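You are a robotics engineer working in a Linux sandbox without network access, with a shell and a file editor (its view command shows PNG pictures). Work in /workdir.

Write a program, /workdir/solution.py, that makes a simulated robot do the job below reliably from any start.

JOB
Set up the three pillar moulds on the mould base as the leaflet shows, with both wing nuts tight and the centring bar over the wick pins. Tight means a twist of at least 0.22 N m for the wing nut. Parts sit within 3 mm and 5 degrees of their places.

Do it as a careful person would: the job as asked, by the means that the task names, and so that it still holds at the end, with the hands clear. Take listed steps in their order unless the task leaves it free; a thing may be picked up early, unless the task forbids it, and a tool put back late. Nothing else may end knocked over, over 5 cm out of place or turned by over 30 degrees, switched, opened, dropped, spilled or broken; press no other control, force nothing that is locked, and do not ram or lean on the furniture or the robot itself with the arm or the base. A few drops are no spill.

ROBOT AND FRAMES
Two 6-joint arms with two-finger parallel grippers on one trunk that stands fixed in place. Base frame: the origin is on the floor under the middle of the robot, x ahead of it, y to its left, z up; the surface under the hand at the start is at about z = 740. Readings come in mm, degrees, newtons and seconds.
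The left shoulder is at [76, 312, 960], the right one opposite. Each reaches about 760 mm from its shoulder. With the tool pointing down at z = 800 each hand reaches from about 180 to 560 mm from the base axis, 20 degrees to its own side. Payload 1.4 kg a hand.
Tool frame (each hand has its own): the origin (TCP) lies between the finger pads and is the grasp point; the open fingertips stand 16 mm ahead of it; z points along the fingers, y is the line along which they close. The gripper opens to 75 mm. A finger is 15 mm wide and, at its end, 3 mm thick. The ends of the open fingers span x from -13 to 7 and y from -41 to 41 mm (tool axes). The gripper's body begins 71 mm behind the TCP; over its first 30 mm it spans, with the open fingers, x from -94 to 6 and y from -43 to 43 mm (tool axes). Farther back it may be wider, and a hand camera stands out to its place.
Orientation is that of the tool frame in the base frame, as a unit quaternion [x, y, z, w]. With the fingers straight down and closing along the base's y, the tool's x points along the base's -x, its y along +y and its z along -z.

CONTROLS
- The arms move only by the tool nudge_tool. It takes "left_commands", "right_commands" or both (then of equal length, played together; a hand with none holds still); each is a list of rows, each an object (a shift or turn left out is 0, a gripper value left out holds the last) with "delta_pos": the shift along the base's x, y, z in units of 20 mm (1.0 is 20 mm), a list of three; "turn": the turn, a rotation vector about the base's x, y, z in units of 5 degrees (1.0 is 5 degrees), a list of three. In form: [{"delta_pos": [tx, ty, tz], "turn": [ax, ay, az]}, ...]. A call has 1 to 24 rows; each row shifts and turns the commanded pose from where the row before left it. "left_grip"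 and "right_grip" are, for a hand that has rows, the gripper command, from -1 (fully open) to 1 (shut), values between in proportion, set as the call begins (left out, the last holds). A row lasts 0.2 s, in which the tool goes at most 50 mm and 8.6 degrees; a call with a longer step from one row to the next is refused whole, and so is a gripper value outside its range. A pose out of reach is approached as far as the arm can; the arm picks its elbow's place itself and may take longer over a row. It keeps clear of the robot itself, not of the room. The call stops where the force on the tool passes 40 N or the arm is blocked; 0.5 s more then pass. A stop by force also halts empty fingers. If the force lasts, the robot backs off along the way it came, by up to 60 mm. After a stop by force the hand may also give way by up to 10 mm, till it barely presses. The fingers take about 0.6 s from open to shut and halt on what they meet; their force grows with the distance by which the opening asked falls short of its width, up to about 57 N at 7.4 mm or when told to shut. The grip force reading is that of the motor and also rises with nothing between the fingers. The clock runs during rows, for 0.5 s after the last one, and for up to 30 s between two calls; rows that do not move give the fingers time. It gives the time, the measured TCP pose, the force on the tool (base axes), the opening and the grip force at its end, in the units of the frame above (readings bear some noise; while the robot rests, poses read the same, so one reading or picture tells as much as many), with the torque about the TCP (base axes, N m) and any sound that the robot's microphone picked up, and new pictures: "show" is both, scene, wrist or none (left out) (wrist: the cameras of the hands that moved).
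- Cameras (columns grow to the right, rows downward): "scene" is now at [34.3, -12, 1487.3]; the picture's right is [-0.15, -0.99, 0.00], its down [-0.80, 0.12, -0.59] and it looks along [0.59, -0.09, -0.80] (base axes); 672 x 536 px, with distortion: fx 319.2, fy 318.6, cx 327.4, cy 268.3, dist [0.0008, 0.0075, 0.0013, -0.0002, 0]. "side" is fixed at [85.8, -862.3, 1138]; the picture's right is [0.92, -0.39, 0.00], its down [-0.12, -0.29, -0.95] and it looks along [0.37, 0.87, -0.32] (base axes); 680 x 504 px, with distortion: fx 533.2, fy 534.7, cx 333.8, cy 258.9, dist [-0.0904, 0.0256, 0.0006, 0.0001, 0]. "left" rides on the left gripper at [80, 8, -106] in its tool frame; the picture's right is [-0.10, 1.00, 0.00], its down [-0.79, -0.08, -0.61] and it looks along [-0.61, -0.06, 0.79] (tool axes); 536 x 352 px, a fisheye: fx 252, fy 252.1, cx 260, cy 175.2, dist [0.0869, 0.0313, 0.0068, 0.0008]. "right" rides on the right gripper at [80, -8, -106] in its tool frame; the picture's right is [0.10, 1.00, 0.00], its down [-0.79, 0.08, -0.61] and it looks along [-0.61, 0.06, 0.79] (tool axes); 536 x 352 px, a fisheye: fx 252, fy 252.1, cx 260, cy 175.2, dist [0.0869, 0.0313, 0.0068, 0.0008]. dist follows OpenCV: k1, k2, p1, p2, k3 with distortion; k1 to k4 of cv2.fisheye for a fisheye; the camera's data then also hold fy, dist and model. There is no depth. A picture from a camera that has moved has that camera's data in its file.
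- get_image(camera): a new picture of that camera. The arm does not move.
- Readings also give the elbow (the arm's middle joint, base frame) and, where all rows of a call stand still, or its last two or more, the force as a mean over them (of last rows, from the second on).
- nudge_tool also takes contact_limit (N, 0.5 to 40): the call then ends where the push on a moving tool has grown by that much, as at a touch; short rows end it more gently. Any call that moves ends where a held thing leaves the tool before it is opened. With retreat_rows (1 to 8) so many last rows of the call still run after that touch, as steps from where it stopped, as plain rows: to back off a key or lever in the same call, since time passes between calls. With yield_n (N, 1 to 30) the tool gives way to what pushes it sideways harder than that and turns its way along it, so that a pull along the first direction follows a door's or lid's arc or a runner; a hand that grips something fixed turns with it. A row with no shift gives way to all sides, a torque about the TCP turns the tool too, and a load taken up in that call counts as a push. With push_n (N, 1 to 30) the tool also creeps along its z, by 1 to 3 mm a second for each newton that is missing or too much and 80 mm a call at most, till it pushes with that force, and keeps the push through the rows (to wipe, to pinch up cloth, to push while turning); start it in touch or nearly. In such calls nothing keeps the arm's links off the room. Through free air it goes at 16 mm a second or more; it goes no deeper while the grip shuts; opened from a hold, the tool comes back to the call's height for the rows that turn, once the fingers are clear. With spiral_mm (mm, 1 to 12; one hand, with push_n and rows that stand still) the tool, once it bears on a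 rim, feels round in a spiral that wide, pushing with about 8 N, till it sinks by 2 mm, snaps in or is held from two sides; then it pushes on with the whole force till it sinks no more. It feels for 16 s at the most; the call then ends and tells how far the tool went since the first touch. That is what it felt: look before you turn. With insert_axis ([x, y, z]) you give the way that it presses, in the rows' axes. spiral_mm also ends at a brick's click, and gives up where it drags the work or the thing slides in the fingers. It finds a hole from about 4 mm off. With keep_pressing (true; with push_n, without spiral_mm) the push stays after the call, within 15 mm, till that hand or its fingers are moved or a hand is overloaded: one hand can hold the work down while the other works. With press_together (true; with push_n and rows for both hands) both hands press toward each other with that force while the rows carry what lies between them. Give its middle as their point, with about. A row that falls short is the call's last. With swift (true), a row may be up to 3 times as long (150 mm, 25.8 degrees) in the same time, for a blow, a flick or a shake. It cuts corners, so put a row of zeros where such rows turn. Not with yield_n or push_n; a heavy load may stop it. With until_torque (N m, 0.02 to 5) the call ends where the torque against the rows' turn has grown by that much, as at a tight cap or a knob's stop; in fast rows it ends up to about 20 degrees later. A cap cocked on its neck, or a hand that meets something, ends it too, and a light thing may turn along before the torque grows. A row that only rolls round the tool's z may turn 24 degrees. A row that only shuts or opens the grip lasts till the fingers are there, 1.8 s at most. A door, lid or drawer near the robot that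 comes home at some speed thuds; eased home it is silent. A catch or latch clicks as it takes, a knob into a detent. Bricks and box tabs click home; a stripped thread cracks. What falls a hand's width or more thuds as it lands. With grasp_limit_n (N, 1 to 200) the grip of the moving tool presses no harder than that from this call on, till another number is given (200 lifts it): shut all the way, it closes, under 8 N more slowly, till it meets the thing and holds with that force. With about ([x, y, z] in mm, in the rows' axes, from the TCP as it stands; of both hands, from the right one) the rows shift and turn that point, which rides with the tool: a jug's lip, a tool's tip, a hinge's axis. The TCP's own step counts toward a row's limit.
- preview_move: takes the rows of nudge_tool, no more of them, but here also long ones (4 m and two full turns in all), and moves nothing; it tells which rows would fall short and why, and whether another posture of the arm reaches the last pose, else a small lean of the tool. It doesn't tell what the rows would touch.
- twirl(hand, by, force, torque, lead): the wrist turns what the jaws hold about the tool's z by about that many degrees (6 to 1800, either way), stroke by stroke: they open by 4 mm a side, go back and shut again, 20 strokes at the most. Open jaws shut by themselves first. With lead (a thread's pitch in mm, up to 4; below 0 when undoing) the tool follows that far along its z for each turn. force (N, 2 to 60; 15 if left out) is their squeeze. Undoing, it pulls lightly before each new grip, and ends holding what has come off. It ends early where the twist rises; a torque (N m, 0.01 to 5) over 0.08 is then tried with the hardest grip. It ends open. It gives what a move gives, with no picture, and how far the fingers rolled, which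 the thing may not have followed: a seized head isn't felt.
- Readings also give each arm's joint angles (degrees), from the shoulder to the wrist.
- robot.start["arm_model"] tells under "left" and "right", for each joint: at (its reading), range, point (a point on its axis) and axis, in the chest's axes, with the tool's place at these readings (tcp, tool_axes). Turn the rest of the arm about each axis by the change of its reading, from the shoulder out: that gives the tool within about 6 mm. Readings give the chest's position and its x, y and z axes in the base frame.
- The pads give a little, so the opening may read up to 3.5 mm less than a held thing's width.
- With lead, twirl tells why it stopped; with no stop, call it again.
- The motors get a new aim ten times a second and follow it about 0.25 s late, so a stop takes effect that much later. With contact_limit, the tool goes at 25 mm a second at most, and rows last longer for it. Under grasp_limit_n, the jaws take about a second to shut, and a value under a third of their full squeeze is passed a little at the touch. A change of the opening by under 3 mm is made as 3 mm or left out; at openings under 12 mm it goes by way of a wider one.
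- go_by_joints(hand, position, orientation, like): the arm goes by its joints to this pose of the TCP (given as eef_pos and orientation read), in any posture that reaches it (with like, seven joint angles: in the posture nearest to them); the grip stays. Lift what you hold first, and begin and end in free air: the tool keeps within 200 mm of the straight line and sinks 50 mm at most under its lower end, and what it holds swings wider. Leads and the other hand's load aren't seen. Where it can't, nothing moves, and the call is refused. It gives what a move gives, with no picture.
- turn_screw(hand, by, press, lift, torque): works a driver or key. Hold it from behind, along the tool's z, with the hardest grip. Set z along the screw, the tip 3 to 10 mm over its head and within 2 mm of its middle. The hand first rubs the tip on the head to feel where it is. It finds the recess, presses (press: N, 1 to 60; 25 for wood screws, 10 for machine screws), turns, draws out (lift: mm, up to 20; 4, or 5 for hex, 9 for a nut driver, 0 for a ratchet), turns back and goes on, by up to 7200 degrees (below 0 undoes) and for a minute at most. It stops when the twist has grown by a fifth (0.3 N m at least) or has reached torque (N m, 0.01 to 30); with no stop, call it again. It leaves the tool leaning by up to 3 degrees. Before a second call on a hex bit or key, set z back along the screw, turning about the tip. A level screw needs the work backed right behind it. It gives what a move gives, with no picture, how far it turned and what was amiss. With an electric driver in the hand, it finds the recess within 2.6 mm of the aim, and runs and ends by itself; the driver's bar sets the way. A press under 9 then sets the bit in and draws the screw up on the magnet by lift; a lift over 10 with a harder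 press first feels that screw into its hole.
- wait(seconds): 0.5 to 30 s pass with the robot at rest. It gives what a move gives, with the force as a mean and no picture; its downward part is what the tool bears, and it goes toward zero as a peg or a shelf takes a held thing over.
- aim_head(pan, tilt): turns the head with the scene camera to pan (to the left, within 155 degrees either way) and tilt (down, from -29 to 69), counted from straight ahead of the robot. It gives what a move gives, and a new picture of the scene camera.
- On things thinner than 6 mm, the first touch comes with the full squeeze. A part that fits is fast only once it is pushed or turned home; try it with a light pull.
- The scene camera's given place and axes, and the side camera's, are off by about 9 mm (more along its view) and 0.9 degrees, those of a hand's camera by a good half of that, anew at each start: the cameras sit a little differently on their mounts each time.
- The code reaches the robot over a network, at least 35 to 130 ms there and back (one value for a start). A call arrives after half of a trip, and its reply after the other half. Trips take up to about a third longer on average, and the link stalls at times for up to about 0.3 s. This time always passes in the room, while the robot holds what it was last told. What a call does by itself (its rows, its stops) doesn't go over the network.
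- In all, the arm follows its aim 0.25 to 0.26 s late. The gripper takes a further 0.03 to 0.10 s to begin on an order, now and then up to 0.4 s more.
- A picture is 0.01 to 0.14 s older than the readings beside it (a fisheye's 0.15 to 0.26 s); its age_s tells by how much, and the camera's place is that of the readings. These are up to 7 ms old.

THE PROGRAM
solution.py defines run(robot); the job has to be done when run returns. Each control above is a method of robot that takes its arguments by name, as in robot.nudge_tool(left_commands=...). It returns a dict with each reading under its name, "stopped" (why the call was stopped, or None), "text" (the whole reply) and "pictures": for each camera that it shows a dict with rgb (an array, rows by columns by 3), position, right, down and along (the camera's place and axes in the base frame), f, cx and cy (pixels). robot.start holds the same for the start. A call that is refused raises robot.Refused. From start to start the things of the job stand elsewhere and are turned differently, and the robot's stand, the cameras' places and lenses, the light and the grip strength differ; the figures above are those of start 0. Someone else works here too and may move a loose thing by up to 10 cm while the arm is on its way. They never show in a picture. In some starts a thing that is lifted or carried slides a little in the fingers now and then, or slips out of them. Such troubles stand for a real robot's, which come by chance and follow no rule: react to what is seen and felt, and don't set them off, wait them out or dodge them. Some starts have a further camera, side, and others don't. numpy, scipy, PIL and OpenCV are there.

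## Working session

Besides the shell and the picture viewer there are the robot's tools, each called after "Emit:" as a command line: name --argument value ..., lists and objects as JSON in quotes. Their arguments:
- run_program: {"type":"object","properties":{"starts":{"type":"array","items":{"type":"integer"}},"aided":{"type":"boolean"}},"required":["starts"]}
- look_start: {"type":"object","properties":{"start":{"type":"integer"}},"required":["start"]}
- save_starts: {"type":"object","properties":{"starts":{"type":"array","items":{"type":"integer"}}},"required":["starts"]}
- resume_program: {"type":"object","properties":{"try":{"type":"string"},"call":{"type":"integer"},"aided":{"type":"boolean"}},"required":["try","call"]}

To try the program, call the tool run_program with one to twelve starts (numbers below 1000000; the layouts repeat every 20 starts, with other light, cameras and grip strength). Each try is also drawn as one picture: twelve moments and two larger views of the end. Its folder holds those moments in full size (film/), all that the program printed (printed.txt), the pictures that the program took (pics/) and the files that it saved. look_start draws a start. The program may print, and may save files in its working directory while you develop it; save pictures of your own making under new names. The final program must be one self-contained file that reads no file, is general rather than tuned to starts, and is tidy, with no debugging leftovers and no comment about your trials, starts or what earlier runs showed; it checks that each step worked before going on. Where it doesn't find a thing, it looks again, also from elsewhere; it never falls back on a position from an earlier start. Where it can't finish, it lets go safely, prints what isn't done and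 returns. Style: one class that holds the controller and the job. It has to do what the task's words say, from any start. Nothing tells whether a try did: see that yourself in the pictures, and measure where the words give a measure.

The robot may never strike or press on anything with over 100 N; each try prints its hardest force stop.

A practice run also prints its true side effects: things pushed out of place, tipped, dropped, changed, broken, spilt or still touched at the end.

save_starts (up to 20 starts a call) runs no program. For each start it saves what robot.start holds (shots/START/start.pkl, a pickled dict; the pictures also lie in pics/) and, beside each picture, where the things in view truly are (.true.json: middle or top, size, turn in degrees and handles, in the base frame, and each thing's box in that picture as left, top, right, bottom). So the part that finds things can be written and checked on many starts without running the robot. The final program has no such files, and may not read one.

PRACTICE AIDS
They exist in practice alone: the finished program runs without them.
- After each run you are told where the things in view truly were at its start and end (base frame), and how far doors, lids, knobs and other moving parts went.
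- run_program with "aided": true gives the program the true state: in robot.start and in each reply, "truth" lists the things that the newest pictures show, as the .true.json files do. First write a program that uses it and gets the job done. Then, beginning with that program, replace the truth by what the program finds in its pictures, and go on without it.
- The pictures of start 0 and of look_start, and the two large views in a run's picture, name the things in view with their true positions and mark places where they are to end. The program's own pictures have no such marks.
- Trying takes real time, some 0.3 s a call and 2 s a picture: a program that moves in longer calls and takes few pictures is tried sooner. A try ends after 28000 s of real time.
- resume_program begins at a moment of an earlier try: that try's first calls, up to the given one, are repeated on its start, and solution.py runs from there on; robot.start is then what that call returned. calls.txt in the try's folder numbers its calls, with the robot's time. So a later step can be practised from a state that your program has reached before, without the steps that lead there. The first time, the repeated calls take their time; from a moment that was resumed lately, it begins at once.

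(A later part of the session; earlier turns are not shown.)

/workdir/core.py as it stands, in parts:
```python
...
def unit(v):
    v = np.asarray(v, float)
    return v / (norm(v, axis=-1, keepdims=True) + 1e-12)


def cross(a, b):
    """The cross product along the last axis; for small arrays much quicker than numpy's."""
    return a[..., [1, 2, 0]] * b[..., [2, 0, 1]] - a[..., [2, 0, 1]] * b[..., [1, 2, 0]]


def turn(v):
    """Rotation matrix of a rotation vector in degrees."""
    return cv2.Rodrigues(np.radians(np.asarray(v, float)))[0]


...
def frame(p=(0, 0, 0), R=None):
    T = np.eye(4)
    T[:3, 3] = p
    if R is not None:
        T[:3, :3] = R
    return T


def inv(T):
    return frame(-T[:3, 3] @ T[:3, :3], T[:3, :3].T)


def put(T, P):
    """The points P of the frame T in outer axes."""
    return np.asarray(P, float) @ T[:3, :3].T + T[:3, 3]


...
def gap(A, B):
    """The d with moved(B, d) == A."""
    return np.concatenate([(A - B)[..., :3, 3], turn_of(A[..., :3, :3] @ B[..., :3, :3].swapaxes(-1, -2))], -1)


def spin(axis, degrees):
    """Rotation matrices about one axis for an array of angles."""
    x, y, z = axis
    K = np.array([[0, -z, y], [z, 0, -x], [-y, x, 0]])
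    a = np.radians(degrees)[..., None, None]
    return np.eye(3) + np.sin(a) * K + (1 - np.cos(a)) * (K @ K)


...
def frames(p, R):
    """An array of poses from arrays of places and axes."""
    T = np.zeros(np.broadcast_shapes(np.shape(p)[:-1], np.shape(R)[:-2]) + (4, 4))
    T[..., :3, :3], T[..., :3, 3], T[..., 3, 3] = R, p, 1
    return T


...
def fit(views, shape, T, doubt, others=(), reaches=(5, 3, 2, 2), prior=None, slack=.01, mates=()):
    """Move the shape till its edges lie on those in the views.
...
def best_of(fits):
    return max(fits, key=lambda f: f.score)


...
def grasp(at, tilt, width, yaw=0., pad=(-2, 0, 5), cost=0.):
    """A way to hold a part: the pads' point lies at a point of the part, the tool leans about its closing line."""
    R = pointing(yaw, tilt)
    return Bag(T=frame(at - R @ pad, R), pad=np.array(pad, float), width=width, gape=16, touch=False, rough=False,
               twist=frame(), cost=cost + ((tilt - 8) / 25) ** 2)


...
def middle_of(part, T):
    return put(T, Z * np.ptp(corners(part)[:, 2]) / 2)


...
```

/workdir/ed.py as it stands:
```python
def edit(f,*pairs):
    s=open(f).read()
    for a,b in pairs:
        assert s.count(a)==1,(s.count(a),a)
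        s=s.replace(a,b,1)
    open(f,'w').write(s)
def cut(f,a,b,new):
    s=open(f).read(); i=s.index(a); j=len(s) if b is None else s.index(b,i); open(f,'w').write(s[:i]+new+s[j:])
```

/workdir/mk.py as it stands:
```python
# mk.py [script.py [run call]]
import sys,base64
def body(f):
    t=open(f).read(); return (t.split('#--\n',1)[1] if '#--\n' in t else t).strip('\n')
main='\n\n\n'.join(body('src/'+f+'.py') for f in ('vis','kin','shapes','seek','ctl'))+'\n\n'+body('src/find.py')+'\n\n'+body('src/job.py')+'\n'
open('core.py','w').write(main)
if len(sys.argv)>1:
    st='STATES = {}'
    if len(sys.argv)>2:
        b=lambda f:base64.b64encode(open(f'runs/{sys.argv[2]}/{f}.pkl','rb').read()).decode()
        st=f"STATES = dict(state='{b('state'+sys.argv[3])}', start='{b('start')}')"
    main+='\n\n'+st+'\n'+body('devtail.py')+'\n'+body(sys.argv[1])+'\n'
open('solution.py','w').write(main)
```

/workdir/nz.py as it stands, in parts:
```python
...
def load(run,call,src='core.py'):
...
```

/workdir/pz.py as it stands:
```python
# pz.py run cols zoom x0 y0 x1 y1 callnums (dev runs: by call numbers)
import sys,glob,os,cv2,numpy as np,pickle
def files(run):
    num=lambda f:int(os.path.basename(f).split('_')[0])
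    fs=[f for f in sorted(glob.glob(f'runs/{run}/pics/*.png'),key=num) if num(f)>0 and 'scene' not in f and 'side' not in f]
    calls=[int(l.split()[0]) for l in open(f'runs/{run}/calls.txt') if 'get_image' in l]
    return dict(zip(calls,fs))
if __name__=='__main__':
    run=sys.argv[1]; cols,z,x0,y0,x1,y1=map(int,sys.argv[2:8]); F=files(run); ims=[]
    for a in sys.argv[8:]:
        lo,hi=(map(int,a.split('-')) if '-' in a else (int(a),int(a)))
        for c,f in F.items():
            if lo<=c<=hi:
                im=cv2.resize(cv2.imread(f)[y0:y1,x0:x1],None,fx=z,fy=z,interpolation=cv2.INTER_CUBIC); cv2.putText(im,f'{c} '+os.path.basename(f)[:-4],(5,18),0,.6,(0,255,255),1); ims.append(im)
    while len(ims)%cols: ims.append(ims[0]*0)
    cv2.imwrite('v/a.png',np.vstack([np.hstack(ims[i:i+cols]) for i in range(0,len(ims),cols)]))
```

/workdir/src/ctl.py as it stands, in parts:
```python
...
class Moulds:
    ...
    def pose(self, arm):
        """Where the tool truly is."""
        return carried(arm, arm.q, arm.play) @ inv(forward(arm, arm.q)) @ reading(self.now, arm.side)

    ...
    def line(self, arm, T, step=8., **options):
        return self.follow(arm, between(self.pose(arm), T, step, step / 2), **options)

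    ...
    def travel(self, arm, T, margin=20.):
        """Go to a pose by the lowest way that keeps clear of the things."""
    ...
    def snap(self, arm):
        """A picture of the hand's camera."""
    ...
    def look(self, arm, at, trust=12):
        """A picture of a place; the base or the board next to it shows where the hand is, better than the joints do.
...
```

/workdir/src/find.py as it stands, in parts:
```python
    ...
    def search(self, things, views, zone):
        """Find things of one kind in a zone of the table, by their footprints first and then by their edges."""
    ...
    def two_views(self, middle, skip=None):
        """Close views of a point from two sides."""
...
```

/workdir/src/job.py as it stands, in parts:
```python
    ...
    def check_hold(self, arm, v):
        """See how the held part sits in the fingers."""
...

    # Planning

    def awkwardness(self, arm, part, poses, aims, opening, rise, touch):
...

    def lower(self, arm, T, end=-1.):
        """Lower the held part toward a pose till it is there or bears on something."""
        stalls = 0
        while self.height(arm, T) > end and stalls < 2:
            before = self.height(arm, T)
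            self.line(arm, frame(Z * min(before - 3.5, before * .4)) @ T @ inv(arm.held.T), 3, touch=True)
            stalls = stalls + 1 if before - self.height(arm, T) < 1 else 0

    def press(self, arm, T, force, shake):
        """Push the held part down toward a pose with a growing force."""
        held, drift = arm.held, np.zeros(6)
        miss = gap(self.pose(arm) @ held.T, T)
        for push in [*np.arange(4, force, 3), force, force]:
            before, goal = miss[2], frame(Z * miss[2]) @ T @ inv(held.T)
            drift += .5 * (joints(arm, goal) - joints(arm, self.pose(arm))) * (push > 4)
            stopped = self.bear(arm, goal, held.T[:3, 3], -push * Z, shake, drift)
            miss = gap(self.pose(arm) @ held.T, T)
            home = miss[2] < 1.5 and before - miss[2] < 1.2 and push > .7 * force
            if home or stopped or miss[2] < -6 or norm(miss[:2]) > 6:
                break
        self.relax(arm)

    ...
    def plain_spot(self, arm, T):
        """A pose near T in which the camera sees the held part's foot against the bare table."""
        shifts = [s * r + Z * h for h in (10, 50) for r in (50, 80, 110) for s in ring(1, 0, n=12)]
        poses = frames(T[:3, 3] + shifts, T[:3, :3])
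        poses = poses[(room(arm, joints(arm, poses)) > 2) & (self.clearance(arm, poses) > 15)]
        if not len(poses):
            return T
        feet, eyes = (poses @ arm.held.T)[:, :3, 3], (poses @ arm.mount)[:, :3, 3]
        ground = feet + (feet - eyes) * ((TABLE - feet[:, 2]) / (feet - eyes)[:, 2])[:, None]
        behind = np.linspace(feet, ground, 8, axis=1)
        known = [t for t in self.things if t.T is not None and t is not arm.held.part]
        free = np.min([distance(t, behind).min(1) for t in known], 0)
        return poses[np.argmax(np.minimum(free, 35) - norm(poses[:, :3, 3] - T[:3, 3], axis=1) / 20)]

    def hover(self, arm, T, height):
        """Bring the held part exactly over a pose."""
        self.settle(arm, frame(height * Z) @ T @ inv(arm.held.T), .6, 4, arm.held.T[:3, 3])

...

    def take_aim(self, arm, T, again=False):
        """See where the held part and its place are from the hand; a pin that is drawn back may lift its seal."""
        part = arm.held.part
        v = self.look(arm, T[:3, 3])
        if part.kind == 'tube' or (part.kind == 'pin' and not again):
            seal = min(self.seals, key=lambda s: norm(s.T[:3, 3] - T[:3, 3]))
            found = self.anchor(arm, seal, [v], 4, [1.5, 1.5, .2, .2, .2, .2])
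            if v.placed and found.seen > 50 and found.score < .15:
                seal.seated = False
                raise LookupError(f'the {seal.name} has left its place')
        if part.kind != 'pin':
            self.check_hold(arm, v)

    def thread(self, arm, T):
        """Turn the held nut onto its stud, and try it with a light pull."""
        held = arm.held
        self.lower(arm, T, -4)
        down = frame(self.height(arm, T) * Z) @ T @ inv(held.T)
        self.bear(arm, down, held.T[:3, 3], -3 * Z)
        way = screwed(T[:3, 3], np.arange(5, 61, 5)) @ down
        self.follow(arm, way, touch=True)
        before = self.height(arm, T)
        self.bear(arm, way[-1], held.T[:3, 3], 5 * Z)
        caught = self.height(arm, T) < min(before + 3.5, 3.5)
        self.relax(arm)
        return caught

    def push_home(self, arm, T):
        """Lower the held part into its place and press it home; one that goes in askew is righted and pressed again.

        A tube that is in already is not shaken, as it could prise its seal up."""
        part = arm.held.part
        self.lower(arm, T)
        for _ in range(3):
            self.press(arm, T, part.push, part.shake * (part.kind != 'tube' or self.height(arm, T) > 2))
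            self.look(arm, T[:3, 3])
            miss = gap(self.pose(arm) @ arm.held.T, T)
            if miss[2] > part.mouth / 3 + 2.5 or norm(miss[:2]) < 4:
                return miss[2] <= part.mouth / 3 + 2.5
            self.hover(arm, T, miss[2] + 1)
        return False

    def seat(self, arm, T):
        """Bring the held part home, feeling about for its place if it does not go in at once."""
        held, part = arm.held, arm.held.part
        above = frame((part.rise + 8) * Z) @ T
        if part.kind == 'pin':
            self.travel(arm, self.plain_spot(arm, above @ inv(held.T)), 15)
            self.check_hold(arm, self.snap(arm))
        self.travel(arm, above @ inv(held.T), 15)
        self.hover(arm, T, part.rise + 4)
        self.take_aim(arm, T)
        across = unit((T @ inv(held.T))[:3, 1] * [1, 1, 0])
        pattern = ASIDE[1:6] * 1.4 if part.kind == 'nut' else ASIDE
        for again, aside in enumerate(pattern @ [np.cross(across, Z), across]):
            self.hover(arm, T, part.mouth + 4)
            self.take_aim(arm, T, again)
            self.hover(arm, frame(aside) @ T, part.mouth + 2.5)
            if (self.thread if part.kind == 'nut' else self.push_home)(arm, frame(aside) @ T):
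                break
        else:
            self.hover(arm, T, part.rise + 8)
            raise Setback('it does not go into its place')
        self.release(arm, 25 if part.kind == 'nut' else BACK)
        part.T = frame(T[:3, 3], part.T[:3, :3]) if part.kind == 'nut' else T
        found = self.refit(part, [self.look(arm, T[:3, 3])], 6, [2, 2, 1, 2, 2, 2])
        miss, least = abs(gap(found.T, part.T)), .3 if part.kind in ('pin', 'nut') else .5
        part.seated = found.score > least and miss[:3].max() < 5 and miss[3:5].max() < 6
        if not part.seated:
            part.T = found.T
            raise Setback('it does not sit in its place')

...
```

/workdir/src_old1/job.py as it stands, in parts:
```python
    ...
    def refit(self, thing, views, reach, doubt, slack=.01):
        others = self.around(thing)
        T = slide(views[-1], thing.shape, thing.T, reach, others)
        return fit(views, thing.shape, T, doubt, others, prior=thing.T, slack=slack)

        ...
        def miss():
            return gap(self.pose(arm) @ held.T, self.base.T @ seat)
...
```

```bash
cd /workdir && python - <<'E'
from ed import edit
edit('src/job.py',
('''    # Planning
''','''    def find_foot(self, arm, v, turned):
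        """See where the held pin ends: it may have slid in the fingers, or turned if it has borne on something."""
        held, steps, own = arm.held, np.arange(-12, 25), Bag(**{**vars(v), 'T': arm.mount})
        if turned:
            holds = frames(held.grasp.pad, spin(Y, 1.5 * steps)) @ frame(-held.grasp.pad) @ held.T
        else:
            holds = held.T @ frames(np.outer(-2 * steps, Z), np.eye(3))
        fits = [fit([own], held.part.shape, T, [.3] * 6, reaches=(3, 2)) for T in holds]
        worth = np.array([(f.score - .4) * f.seen for f in fits]) + 5 * (steps == 0)
        held.T = held.first = holds[worth.argmax()]
        self.check_hold(arm, v)

    # Planning
'''),
('''    def lower(self, arm, T, end=-1.):
        """Lower the held part toward a pose till it is there or bears on something."""
        stalls = 0
        while self.height(arm, T) > end and stalls < 2:
            before = self.height(arm, T)
            self.line(arm, frame(Z * min(before - 3.5, before * .4)) @ T @ inv(arm.held.T), 3, touch=True)
            stalls = stalls + 1 if before - self.height(arm, T) < 1 else 0
''','''    def lower(self, arm, T, end=-1., astray=np.inf):
        """Lower the held part toward a pose till it is there, bears on something or leads the hand astray."""
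        stalls = 0
        while self.height(arm, T) > end and stalls < 2:
            before = self.height(arm, T)
            self.line(arm, frame(Z * min(before - 3.5, before * .4)) @ T @ inv(arm.held.T), 3, touch=True)
            stalls = stalls + 1 if before - self.height(arm, T) < 1 else 0
            if norm((self.pose(arm) @ arm.held.T - T)[:2, 3]) > astray:
                break
'''),
('''        miss = gap(self.pose(arm) @ held.T, T)
        for push in''','''        miss = gap(self.pose(arm) @ held.T, T)
        astray = max(6, norm(miss[:2]) + 1.5)
        for push in'''),
('''miss[2] < -6 or norm(miss[:2]) > 6:''','''miss[2] < -6 or norm(miss[:2]) > astray:'''),
('''for h in (10, 50) for r''','''for h in (25, 55) for r'''),
('''    def take_aim(self, arm, T, again=False):
        """See where the held part and its place are from the hand; a pin that is drawn back may lift its seal."""
        part = arm.held.part
        v = self.look(arm, T[:3, 3])
        if part.kind == 'tube' or (part.kind == 'pin' and not again):
''','''    def take_aim(self, arm, T, height):
        """Bring the held part over its place, and see where both are from the hand."""
        part = arm.held.part
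        self.hover(arm, T, height)
        v = self.look(arm, T[:3, 3])
        if part.kind in ('tube', 'pin'):
'''),
('''    def thread(self, arm, T):
''','''    def approach(self, arm, T, again):
        """Carry the held part to just over its place, a pin by way of a spot where its foot can be seen."""
        part = arm.held.part
        above = frame((part.rise + 8) * Z) @ T
        if part.kind == 'pin':
            self.travel(arm, self.plain_spot(arm, above @ inv(arm.held.T)), 15)
            self.find_foot(arm, self.snap(arm), again)
        self.travel(arm, above @ inv(arm.held.T), 15)
        for height in part.rise, part.mouth:
            self.take_aim(arm, T, height + 4)

    def lifts_seal(self, arm, T):
        """Draw back the held pin; gives whether its seal comes with it, which then shows where its foot is."""
        held, seal = arm.held, min(self.seals, key=lambda s: norm(s.T[:3, 3] - T[:3, 3]))
        self.hover(arm, T, held.part.mouth + 5)
        v, home = self.look(arm, T[:3, 3]), seal.T
        fits = []
        for seal.T in frame(held.part.T[:3, 3]), home:
            fits.append(self.refit(seal, [v], 24, [9, 9, 5, 5, 5, 1]))
        hole = put(best_of(fits).T, 2 * Z)
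        if hole[2] < home[2, 3] + 6:
            return False
        ways = unit([put(held.T, 2 * Z), put(inv(self.pose(arm)), hole)] - held.grasp.pad)
        held.T = held.first = frame(held.grasp.pad, turn(np.degrees(np.cross(*ways)))) @ frame(-held.grasp.pad) @ held.T
        return True

    def thread(self, arm, T):
'''),
('''        self.lower(arm, T)
        for _ in range(3):
''','''        self.lower(arm, T, astray=3 if part.kind == 'pin' else np.inf)
        for _ in range(3):
'''),
('''        above = frame((part.rise + 8) * Z) @ T
        if part.kind == 'pin':
            self.travel(arm, self.plain_spot(arm, above @ inv(held.T)), 15)
            self.check_hold(arm, self.snap(arm))
        self.travel(arm, above @ inv(held.T), 15)
        self.hover(arm, T, part.rise + 4)
        self.take_aim(arm, T)
        across''','''        across'''),
('''            self.hover(arm, T, part.mouth + 4)
            self.take_aim(arm, T, again)
''','''            if again and part.kind != 'pin':
                self.take_aim(arm, T, part.mouth + 4)
            elif not (again and self.lifts_seal(arm, T)):
                self.approach(arm, T, again)
'''),
('''        found = self.refit(part, [self.look(arm, T[:3, 3])], 6, [2, 2, 1, 2, 2, 2])
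''','''        views = self.two_views(middle_of(part, T), part) if part.kind == 'pin' else [self.look(arm, T[:3, 3])]
        found = self.refit(part, views, 6, [2, 2, 1, 2, 2, 2])
'''))
E
python mk.py
cat > fb.py <<'E'
# bench of find_foot and lifts_seal on stored pictures
import glob,re,pickle,sys,json,cv2,numpy as np
from nz import load
from pz import files
from scipy.spatial.transform import Rotation
np.set_printoptions(precision=1,suppress=True,linewidth=200)
def setup(run,mark):
    S,m=load(run,mark); m.come_to_rest=lambda arm:None; m.hover=lambda *a:None
    return S,m
def show(S,m,s,f):
    arm=m.left if s['side']=='left' else m.right; arm.q,arm.play=s['q'],s['play']
    m.now={arm.side+'_eef_pos':s['read'][:3,3],arm.side+'_orientation':Rotation.from_matrix(s['read'][:3,:3]).as_quat(),arm.side+'_opening':s['opening']}
    pic={**json.load(open(f[:-4]+'.json')),'rgb':cv2.imread(f)[...,::-1].copy()}
    m.robot.get_image=lambda camera:{'pictures':{camera:pic}}
    return arm
def cases():
    for f in sorted(glob.glob('runs/0[345]*/log.txt')):
        run=f.split('/')[1]
        if run<'040': continue
        mark=None; on=False
        for l in open(f):
            if l.startswith('== MARK'): mark=int(re.search(r'call (\d+)',l).group(1))
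            if l.startswith('>> PLAN'):
                on='wick pin' in l and 'final True' in l and mark; c=dict(run=run,mark=mark,name=l.split()[2],fits=[],again=[]); fail=False
            elif on and 'wick pin pic[' in l and 'held' not in c: c['fits'].append(int(re.search(r'fit#(\d+)',l).group(1))); c['pic']=int(re.search(r'pic\[(\d+)',l).group(1))
            elif on and l.startswith('>> HOLD'): c['held']=1
            elif on and l.startswith('>> PUSH False'): fail=True
            elif on and fail and ' base pic[' in l: c['again'].append(int(re.search(r'pic\[(\d+)',l).group(1))); fail=False
            elif on and l.startswith('>> SEAT'): on=False; yield c
if __name__=='__main__':
  last=None
  for c in list(cases())[int(sys.argv[2])::2]:
    run=c['run']
    if sys.argv[1]=='seal' and not c['again']: continue
    try:
        if run!=last: SN={s['n']:s for s in pickle.load(open(f'runs/{run}/snaps.pkl','rb'))}; FT=pickle.load(open(f'runs/{run}/fits.pkl','rb')); F=files(run); last=run
        S,m=setup(run,c['mark'])
    except Exception as e: print(run,'skip',e); continue
    pin=next(p for p in m.pins if p.name.startswith(c['name'])); fs=[FT[i] for i in c['fits'][-3:]]
    first,old=fs[0]['T0'],max(fs,key=lambda f:f['score'])['T']
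    def hold(T): arm.held=S.Bag(part=pin,T=T,first=T,grasp=pin.grasps[0],width=2.5)
    if sys.argv[1]=='foot':
        arm=show(S,m,SN[c['pic']],F[c['pic']]); out=[]
        piv=lambda a:S.frame([-2,0,5],S.spin(S.Y,a))@S.frame([2,0,-5])
        for T,turned in (first,0),(first@S.frame(20*S.Z),0),(old,1),(piv(-9)@old,1),(piv(5)@old,1):
            hold(T); m.find_foot(arm,m.snap(arm),turned); out.append((arm.held.T-old)[:3,3])
        print(run,c['name'],c['pic'],*[f'{np.linalg.norm(o):.1f}' for o in out], 'BAD'*int(max(np.linalg.norm(o) for o in out)>2.5),flush=True)
    else:
        T=m.base.T@pin.home
        for n in c['again']:
            arm=show(S,m,SN[n],F[n]); hold(old); r=m.lifts_seal(arm,T); tr=SN[n]['truth']
            b=[t for t in tr if t['name']=='mould base'][0]; s=[t for t in tr if t['name']==c['name']+' seal'][0]
            true=np.array(s['centre'][:2])-b['centre'][:2]
            print(run,c['name'],n,r,'seal z',s['centre'][2]-765,'foot err before',(m.pose(arm)@old-m.base.T)[:2,3]-true,'after',(m.pose(arm)@arm.held.T-m.base.T)[:2,3]-true,flush=True)
E
(timeout 400 python fb.py seal 0 > /tmp/s0 2>&1 & timeout 400 python fb.py seal 1 > /tmp/s1 2>&1; wait); cat /tmp/s0 /tmp/s1
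```

```text
Traceback (most recent call last):
  File "/workdir/fb.py", line 51, in <module>
    arm=show(S,m,SN[n],F[n]); hold(old); r=m.lifts_seal(arm,T); tr=SN[n]['truth']
                       ~^^^
KeyError: 428
Traceback (most recent call last):
  File "/workdir/fb.py", line 51, in <module>
    arm=show(S,m,SN[n],F[n]); hold(old); r=m.lifts_seal(arm,T); tr=SN[n]['truth']
                       ~^^^
KeyError: 323
```

```bash
cd /workdir && (timeout 150 python fb.py foot 0 > /tmp/f0 2>&1 & timeout 150 python fb.py foot 1 > /tmp/f1 2>&1; wait); cat /tmp/f0 /tmp/f1 | wc -l; cat /tmp/f0 /tmp/f1 | grep -v " 0.[0-9] 0.[0-9] 0.[0-9] 0.[0-9] 0.[0-9]" | head -70
```

```text
10
Traceback (most recent call last):
  File "/workdir/fb.py", line 43, in <module>
    arm=show(S,m,SN[c['pic']],F[c['pic']]); out=[]
                              ~^^^^^^^^^^
KeyError: 292
Traceback (most recent call last):
  File "/workdir/fb.py", line 43, in <module>
    arm=show(S,m,SN[c['pic']],F[c['pic']]); out=[]
                              ~^^^^^^^^^^
KeyError: 344
```

```bash
cd /workdir && for r in 040_start7 044_start11 045_start18 046_start105 051_start307 055_start412; do echo $r $(ls runs/$r/pics 2>/dev/null| wc -l) $(grep -c get_image runs/$r/calls.txt) $(python -c "
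import pickle;print(len(pickle.load(open('runs/$r/snaps.pkl','rb'))))"); done; grep get_image runs/046_start105/calls.txt | head -3;  python -c "
import pickle;print([s['n'] for s in pickle.load(open('runs/046_start105/snaps.pkl','rb'))][:5])"; ls runs/046_start105/pics | head -20 | tr '\n' ' '
```

```text
040_start7 0 186 186
044_start11 452 221 221
045_start18 394 192 192
046_start105 372 181 181
051_start307 456 223 223
055_start412 230 110 110
7 19.1 s get_image
10 24.1 s get_image
13 27.9 s get_image
[7, 10, 13, 16, 19]
000_left.json 000_left.png 000_right.json 000_right.png 000_scene.json 000_scene.png 000_side.json 000_side.png 005_scene.json 005_scene.png 009_left.json 009_left.png 013_left.json 013_left.png 016_left.json 016_left.png 020_left.json 020_left.png 024_left.json 024_left.png 
```

```bash
cd /workdir && sed -i "s/if run<'040': continue/if run<'044' or not glob.glob(f'runs\/{run}\/pics\/*.png'): continue/" fb.py && (timeout 400 python fb.py seal 0 > /tmp/s0 2>&1 & timeout 400 python fb.py seal 1 > /tmp/s1 2>&1; wait); cat /tmp/s0 /tmp/s1; (timeout 150 python fb.py foot 0 > /tmp/f0 2>&1 & timeout 150 python fb.py foot 1 > /tmp/f1 2>&1; wait); cat /tmp/f0 /tmp/f1 | wc -l; cat /tmp/f0 /tmp/f1 | grep -v " 0.[0-9] 0.[0-9] 0.[0-9] 0.[0-9] 0.[0-9]" | head -70
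```

```text
046_start105 medium 445 True seal z 9.0 foot err before [ 0.9 -1. ] after [-0.7  2. ]
046_start17 large 382 True seal z 11.0 foot err before [ 1.1 -1.3] after [-1.5  1.2]
046_start17 small 511 False seal z 0.0 foot err before [ 0.1 -1.1] after [ 0.1 -1.1]
051_start307 large 385 False seal z 0.0 foot err before [-0.2 -1.2] after [-0.2 -1.2]
051_start313 medium 387 True seal z 12.0 foot err before [ 0.6 -1. ] after [-0.5  1.4]
058_start512 medium 402 True seal z 10.0 foot err before [ 7.5 -6.6] after [0.3 0.6]
058_start512 medium 426 False seal z 6.0 foot err before [ 7.7 -7. ] after [ 7.7 -7. ]
058_start512 medium 449 True seal z 11.0 foot err before [ 7.7 -7. ] after [-0.5  1.6]
058_start512 medium 473 True seal z 11.0 foot err before [ 9.7 -8.1] after [0.1 0.1]
058_start512 medium 496 True seal z 10.0 foot err before [ 9.4 -8.2] after [-0.8  0.7]
058_start512 medium 519 False seal z 5.0 foot err before [ 9.9 -8.6] after [ 9.9 -8.6]
058_start512 medium 543 True seal z 14.0 foot err before [ 13.5 -12.2] after [-0.3  0.8]
058_start512 medium 565 False seal z 14.0 foot err before [ 13.8 -13. ] after [ 13.8 -13. ]
058_start512 medium 587 True seal z 13.0 foot err before [ 13.9 -13.2] after [ 2.5 -1.8]
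058_start512 medium 609 False seal z 15.0 foot err before [ 15.1 -13.5] after [ 15.1 -13.5]
058_start512 medium 632 False seal z 12.0 foot err before [ 15.6 -13.9] after [ 15.6 -13.9]
044_start11 medium 507 True seal z 13.0 foot err before [ 0.7 -1.6] after [-2.   0.9]
044_start15 large 359 True seal z 10.0 foot err before [2.8 0.9] after [ 0.2 -0.4]
044_start19 medium 406 False seal z 0.0 foot err before [-0.1  0.1] after [-0.1  0.1]
045_start1 large 324 True seal z 9.0 foot err before [0.8 0.1] after [0.2 0.8]
045_start18 large 325 True seal z 10.0 foot err before [0.5 0.6] after [-0.9  1.3]
045_start18 large 348 True seal z 9.0 foot err before [0.2 0. ] after [-1.4  0.9]
045_start18 large 373 True seal z 9.0 foot err before [0.4 0.3] after [-0.5  0.7]
045_start6 medium 376 False seal z 0.0 foot err before [ 0.3 -1.5] after [ 0.3 -1.5]
046_start105 large 320 True seal z 10.0 foot err before [ 0.3 -0.1] after [ 0.2 -0.1]
046_start105 large 344 True seal z 10.0 foot err before [ 0.5 -0.1] after [ 0.6 -0.2]
046_start105 large 365 True seal z 9.0 foot err before [0.1 0.3] after [-1.2  1.4]
046_start110 large 330 True seal z 8.0 foot err before [0.8 0.2] after [ 0.6 -0. ]
046_start2 large 368 False seal z 0.0 foot err before [-0.7  1.3] after [-0.7  1.3]
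104
044_start0 large 294 2.1 2.1 0.2 0.2 0.1 
044_start0 small 398 2.0 2.0 0.6 0.6 0.3 
044_start1 medium 331 6.2 6.2 0.5 0.5 0.8 BAD
044_start11 large 419 4.2 4.2 0.3 0.3 0.2 BAD
044_start11 small 548 0.0 5.8 0.4 0.4 0.9 BAD
044_start15 medium 401 0.0 2.0 0.2 0.2 0.0 
044_start19 large 324 0.0 4.1 0.3 0.3 0.8 BAD
044_start19 small 446 6.2 6.2 0.3 0.3 0.7 BAD
045_start1 medium 368 4.1 4.1 0.4 0.4 0.7 BAD
045_start14 large 289 4.3 4.3 0.4 0.4 0.2 BAD
045_start14 small 399 4.1 4.1 0.2 0.2 0.1 BAD
045_start16 medium 345 0.0 4.1 0.2 0.2 0.5 BAD
045_start17 small 396 0.0 2.0 0.2 0.2 0.1 
045_start18 medium 414 4.1 4.1 0.2 0.2 0.1 BAD
045_start2 large 339 2.1 2.1 0.3 0.3 0.1 
045_start2 small 442 0.0 2.0 0.2 0.2 0.1 
045_start4 medium 347 0.0 2.5 0.3 0.3 0.0 BAD
045_start6 large 290 0.0 4.1 0.3 0.3 0.2 BAD
045_start6 small 416 0.0 4.3 12.0 12.0 11.6 BAD
045_start8 medium 350 0.0 1.9 0.4 4.1 3.7 BAD
046_start103 large 296 2.2 2.2 0.4 0.4 0.2 
046_start103 small 406 0.0 6.4 9.1 11.1 8.7 BAD
046_start105 medium 409 0.0 2.0 0.1 0.1 0.1 
046_start107 large 285 0.0 2.0 0.2 0.2 0.1 
046_start107 small 393 0.0 1.9 0.5 0.5 0.2 
046_start110 medium 371 2.1 2.1 0.4 0.4 0.2 
046_start111 large 359 4.1 4.1 0.3 0.3 0.2 BAD
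046_start111 small 465 0.0 2.1 0.4 0.4 0.1 
046_start112 medium 378 0.0 2.2 0.7 1.3 0.3 
046_start13 large 292 4.1 4.1 0.3 0.3 0.7 BAD
046_start13 small 402 0.0 2.5 2.3 11.8 4.8 BAD
046_start16 medium 344 0.0 4.1 0.3 0.3 0.5 BAD
046_start17 large 344 0.0 4.1 0.5 0.5 0.9 BAD
046_start17 small 473 0.0 4.1 0.3 0.3 0.1 BAD
046_start2 medium 409 6.6 6.6 0.6 0.6 1.0 BAD
046_start6 large 298 0.0 2.0 0.2 0.2 0.1 
046_start6 small 406 0.0 19.5 9.4 11.5 12.1 BAD
048_start214 medium 339 0.0 2.0 0.1 0.1 0.1 
048_start218 large 288 0.0 4.0 0.2 0.2 0.1 BAD
048_start218 small 404 0.0 2.1 0.3 0.3 0.1 
051_start306 medium 387 0.0 2.2 0.4 0.4 7.4 BAD
051_start307 large 348 0.0 2.0 0.3 0.3 0.1 
051_start307 small 483 2.1 2.1 0.5 1.5 2.6 BAD
051_start313 medium 349 0.0 4.0 0.3 0.3 0.2 BAD
051_start317 large 293 0.0 2.1 0.3 0.3 0.1 
051_start317 small 402 0.0 2.1 0.2 0.2 0.2 
055_start403 medium 354 0.0 2.2 0.4 4.1 0.2 BAD
055_start412 large 290 3.7 3.7 0.4 0.4 0.1 BAD
055_start412 small 400 4.0 4.0 0.4 0.4 0.9 BAD
058_start512 medium 371 2.8 2.8 0.4 0.4 0.2 BAD
058_start514 medium 343 2.1 2.1 0.3 10.3 5.3 BAD
044_start0 medium 346 2.0 2.0 0.3 0.3 0.1 
044_start1 large 282 0.0 4.1 0.2 0.2 0.5 BAD
044_start1 small 384 4.2 4.2 0.5 0.5 0.9 BAD
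044_start11 medium 470 2.0 2.0 0.4 0.4 0.2 
044_start15 large 320 1.9 1.9 0.6 10.2 0.3 BAD
044_start15 small 452 4.1 4.1 0.3 0.3 0.2 BAD
044_start19 medium 375 8.1 8.1 0.4 0.4 0.8 BAD
045_start1 large 288 4.1 4.1 0.2 0.2 0.5 BAD
045_start1 small 423 0.0 4.1 0.4 0.4 0.8 BAD
045_start16 large 291 0.0 6.1 0.3 0.3 0.6 BAD
045_start16 small 399 6.2 6.2 0.4 10.6 2.9 BAD
045_start18 large 287 0.0 4.1 0.2 0.2 0.1 BAD
045_start18 small 467 4.0 4.0 0.4 0.4 0.2 BAD
045_start2 medium 389 0.0 6.6 0.5 0.5 0.3 BAD
045_start4 large 291 2.0 2.0 0.2 0.2 0.4 
045_start4 small 401 0.0 4.0 0.4 0.4 0.2 BAD
045_start6 medium 343 2.7 2.7 1.5 1.5 4.4 BAD
045_start8 large 292 2.1 2.1 0.1 0.1 0.1 
045_start8 small 406 0.0 2.0 0.4 0.4 0.9 
```

```bash
cd /workdir && cat > pv.py <<'E'
import sys,cv2,numpy as np
from pz import files
ims=[]
for a in sys.argv[1:]:
    run,n=a.split(':'); im=cv2.resize(cv2.imread(files(run)[int(n)])[0:170,225:305],None,fx=3,fy=3,interpolation=cv2.INTER_CUBIC); cv2.putText(im,a.replace('start',''),(3,500),0,.6,(0,255,255),1); ims.append(im)
while len(ims)%6: ims.append(ims[0]*0)
cv2.imwrite('v/a.png',np.vstack([np.hstack(ims[i:i+6]) for i in range(0,len(ims),6)]))
E
python pv.py 045_start6:416 045_start8:350 046_start103:406 046_start13:402 046_start6:406 051_start306:387 058_start514:343 044_start15:320 045_start16:399 055_start403:354 044_start19:375 045_start6:343
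```

```text
(no output)
```

View /workdir/v/a.png

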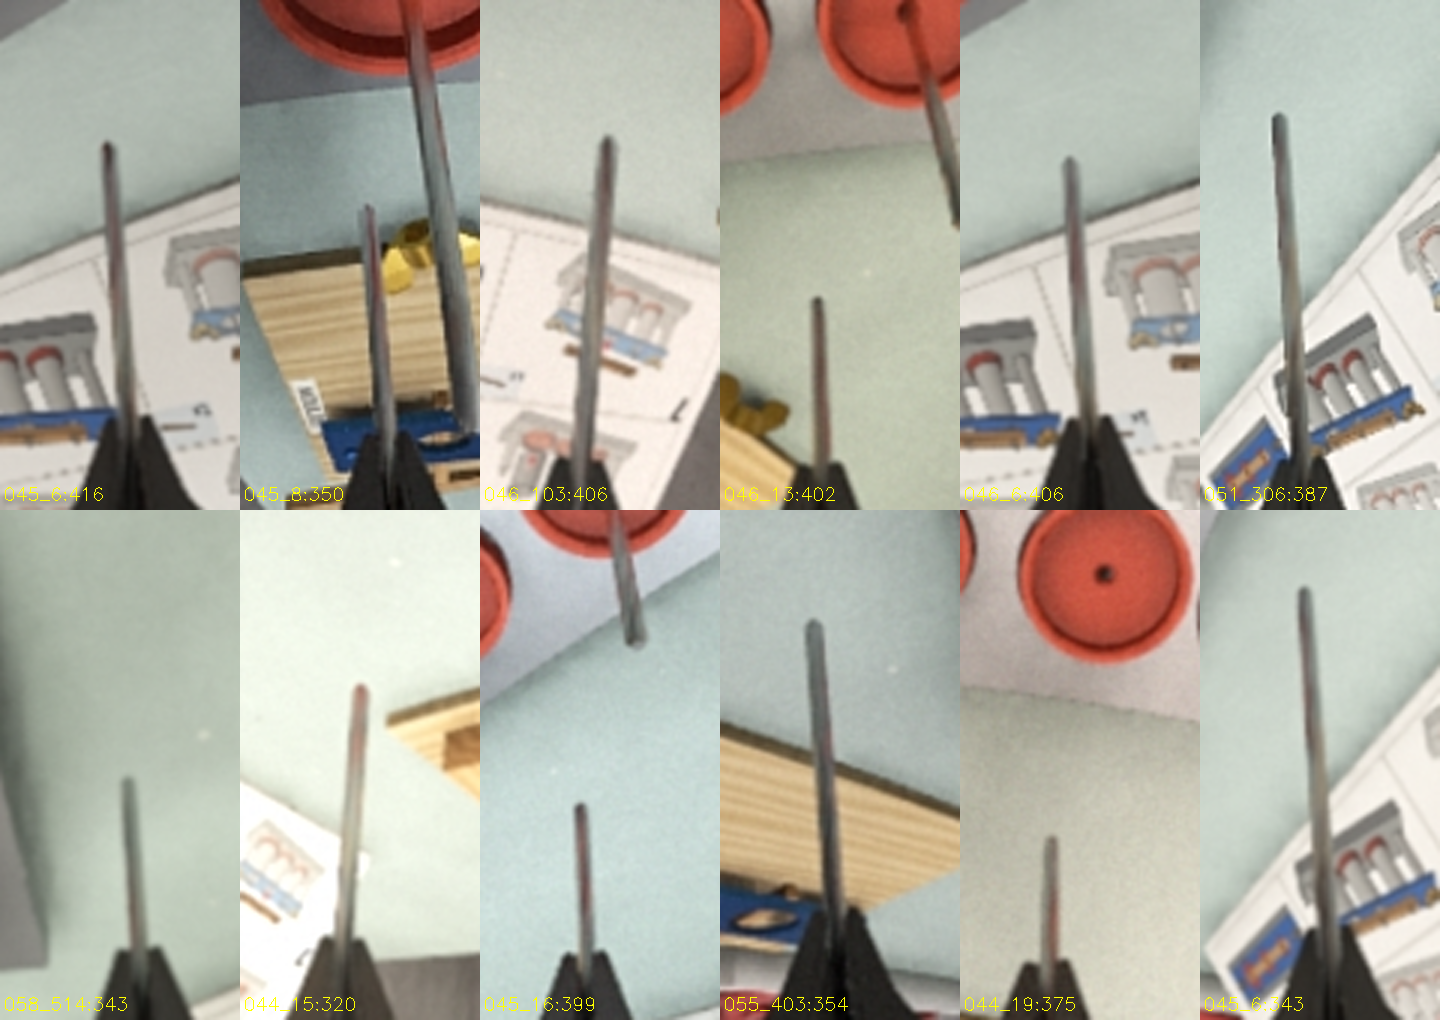

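```bash
cd /workdir; ls; wc -l src/*.py solution.py sol_056.py; diff -r src_old15 src | head -400
```

```text
003_start18.pkl
003_start5.pkl
D.pkl
G.pkl
acc.py
aim.py
all.py
an.py
build.py
bz.py
cam.py
cl.py
core.py
core2.py
core_bench.py
d0.txt
d1.py
d1.txt
d10.py
d2.py
d3.py
d4.py
d5.py
d6.py
d7.py
d8.py
d9.py
data.py
dev.py
devsol.py
devtail.py
dry.py
e1.py
e2.py
e3.py
e4.py
e5.py
e6.py
e7.py
ed.py
fake.py
fb.py
fv.py
layouts.txt
lib0.py
lint.py
lm.py
lm2.py
lt.py
m1.py
mem.py
mk.py
mont.py
nutfit.pkl
nz.py
nz2.py
o1.txt
o2.txt
off.py
old_vis.py
oor.py
osc.py
pb.py
pc.py
pics
pins.py
pk.py
pk2.py
pl.py
pp.py
pp2.py
pp3.py
prof.py
ps.py
ps2.py
pt.py
pv.py
pw.py
pz.py
q1.py
q2.py
replay.py
rest.py
rest2.py
rf.py
runs
s1.py
s10.py
s11.py
s12.py
s2.py
s3.py
s4.py
s5.py
s6.py
s7.py
s8.py
s9.py
sb.py
sb2.py
sb3.py
sb4.py
sb5.py
sb6.py
sb7.py
sb8.py
shots
sl.py
sol_047.py
sol_050.py
sol_053.py
sol_056.py
solution.py
src
src_old1
src_old10
src_old11
src_old12
src_old13
src_old14
src_old15
src_old2
src_old3
src_old4
src_old5
src_old6
src_old7
src_old8
src_old9
st.py
start0
sw.py
t1.py
t10.py
t11.py
t12.py
t13.py
t14.py
t15.py
t16.py
t17.py
t18.py
t19.py
t2.py
t20.py
t21.py
t22.py
t23.py
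t24.py
t25.py
t26.py
t27.py
t28.py
t29.py
t3.py
t30.py
t31.py
t313.py
t4.py
t412.py
t412b.py
t5.py
t6.py
t7.py
t8.py
t9.py
t_list.py
t_list2.py
t_plan.py
td1.py
td2.py
tmp
tp.py
tq.py
tq2.py
ts.py
ts2.py
ts3.py
ts4.py
tt.py
tubes.py
tz.py
tz2.py
tz3.py
tz4.py
v
w2.py
w3.py
w4.py
why.py
wrapit.py
x1.py
x2.py
x3.py
x4.py
x5.py
x6.py
   451 src/ctl.py
   220 src/find.py
   631 src/job.py
   158 src/kin.py
    52 src/seek.py
   184 src/shapes.py
   372 src/vis.py
  2066 solution.py
  2019 sol_056.py
  6153 total
diff -r src_old15/ctl.py src/ctl.py
235a236,244
>     def visit(self, arm, T, margin=20.):
>         """Go to a pose with an empty hand, or as near to it as the arm gets in two goes."""
>         for _ in range(2):
>             try:
>                 return self.travel(arm, T, margin)
>             except Setback as trouble:
>                 if 'reach' not in str(trouble):
>                     raise
> 
237c246
<         self.travel(arm, carried(arm, arm.parked))
---
>         self.visit(arm, carried(arm, arm.parked))
420c429
<                     self.travel(arm, T, 35)
---
>                     self.visit(arm, T, 35)
diff -r src_old15/find.py src/find.py
145c145
<                 self.travel(arm, T, 35)
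---
>                 self.visit(arm, T, 35)
187c187
<             self.travel(arm, poses[i])
---
>             self.visit(arm, poses[i])
diff -r src_old15/job.py src/job.py
18a19,30
>     def find_foot(self, arm, v, turned):
>         """See where the held pin ends: it may have slid in the fingers, or turned if it has borne on something."""
>         held, steps, own = arm.held, np.arange(-12, 25), Bag(**{**vars(v), 'T': arm.mount})
>         if turned:
>             holds = frames(held.grasp.pad, spin(Y, 1.5 * steps)) @ frame(-held.grasp.pad) @ held.T
>         else:
>             holds = held.T @ frames(np.outer(-2 * steps, Z), np.eye(3))
>         fits = [fit([own], held.part.shape, T, [.3] * 6, reaches=(3, 2)) for T in holds]
>         worth = np.array([(f.score - .4) * f.seen for f in fits]) + 5 * (steps == 0)
>         held.T = held.first = holds[worth.argmax()]
>         self.check_hold(arm, v)
> 
227,228c239,240
<     def lower(self, arm, T, end=-1.):
<         """Lower the held part toward a pose till it is there or bears on something."""
---
>     def lower(self, arm, T, end=-1., astray=np.inf):
>         """Lower the held part toward a pose till it is there, bears on something or leads the hand astray."""
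233a246,247
>             if norm((self.pose(arm) @ arm.held.T - T)[:2, 3]) > astray:
>                 break
238a253
>         astray = max(6, norm(miss[:2]) + 1.5)
245c260
<             if home or stopped or miss[2] < -6 or norm(miss[:2]) > 6:
---
>             if home or stopped or miss[2] < -6 or norm(miss[:2]) > astray:
263c278
<         shifts = [s * r + Z * h for h in (10, 50) for r in (50, 80, 110) for s in ring(1, 0, n=12)]
---
>         shifts = [s * r + Z * h for h in (25, 55) for r in (50, 80, 110) for s in ring(1, 0, n=12)]
293,294c308,309
<     def take_aim(self, arm, T, again=False):
<         """See where the held part and its place are from the hand; a pin that is drawn back may lift its seal."""
---
>     def take_aim(self, arm, T, height):
>         """Bring the held part over its place, and see where both are from the hand."""
295a311
>         self.hover(arm, T, height)
297c313
<         if part.kind == 'tube' or (part.kind == 'pin' and not again):
---
>         if part.kind in ('tube', 'pin'):
305a322,347
>     def approach(self, arm, T, again):
>         """Carry the held part to just over its place, a pin by way of a spot where its foot can be seen."""
>         part = arm.held.part
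>         above = frame((part.rise + 8) * Z) @ T
>         if part.kind == 'pin':
>             self.travel(arm, self.plain_spot(arm, above @ inv(arm.held.T)), 15)
>             self.find_foot(arm, self.snap(arm), again)
>         self.travel(arm, above @ inv(arm.held.T), 15)
>         for height in part.rise, part.mouth:
>             self.take_aim(arm, T, height + 4)
> 
>     def lifts_seal(self, arm, T):
>         """Draw back the held pin; gives whether its seal comes with it, which then shows where its foot is."""
>         held, seal = arm.held, min(self.seals, key=lambda s: norm(s.T[:3, 3] - T[:3, 3]))
>         self.hover(arm, T, held.part.mouth + 5)
>         v, home = self.look(arm, T[:3, 3]), seal.T
>         fits = []
>         for seal.T in frame(held.part.T[:3, 3]), home:
>             fits.append(self.refit(seal, [v], 24, [9, 9, 5, 5, 5, 1]))
>         hole = put(best_of(fits).T, 2 * Z)
>         if hole[2] < home[2, 3] + 6:
>             return False
>         ways = unit([put(held.T, 2 * Z), put(inv(self.pose(arm)), hole)] - held.grasp.pad)
>         held.T = held.first = frame(held.grasp.pad, turn(np.degrees(np.cross(*ways)))) @ frame(-held.grasp.pad) @ held.T
>         return True
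> 
325c367
<         self.lower(arm, T)
---
>         self.lower(arm, T, astray=3 if part.kind == 'pin' else np.inf)
338,344d379
<         above = frame((part.rise + 8) * Z) @ T
<         if part.kind == 'pin':
<             self.travel(arm, self.plain_spot(arm, above @ inv(held.T)), 15)
<             self.check_hold(arm, self.snap(arm))
<         self.travel(arm, above @ inv(held.T), 15)
<         self.hover(arm, T, part.rise + 4)
<         self.take_aim(arm, T)
348,349c383,386
<             self.hover(arm, T, part.mouth + 4)
<             self.take_aim(arm, T, again)
---
>             if again and part.kind != 'pin':
>                 self.take_aim(arm, T, part.mouth + 4)
>             elif not (again and self.lifts_seal(arm, T)):
>                 self.approach(arm, T, again)
358c395,396
<         found = self.refit(part, [self.look(arm, T[:3, 3])], 6, [2, 2, 1, 2, 2, 2])
---
>         views = self.two_views(middle_of(part, T), part) if part.kind == 'pin' else [self.look(arm, T[:3, 3])]
>         found = self.refit(part, views, 6, [2, 2, 1, 2, 2, 2])
```

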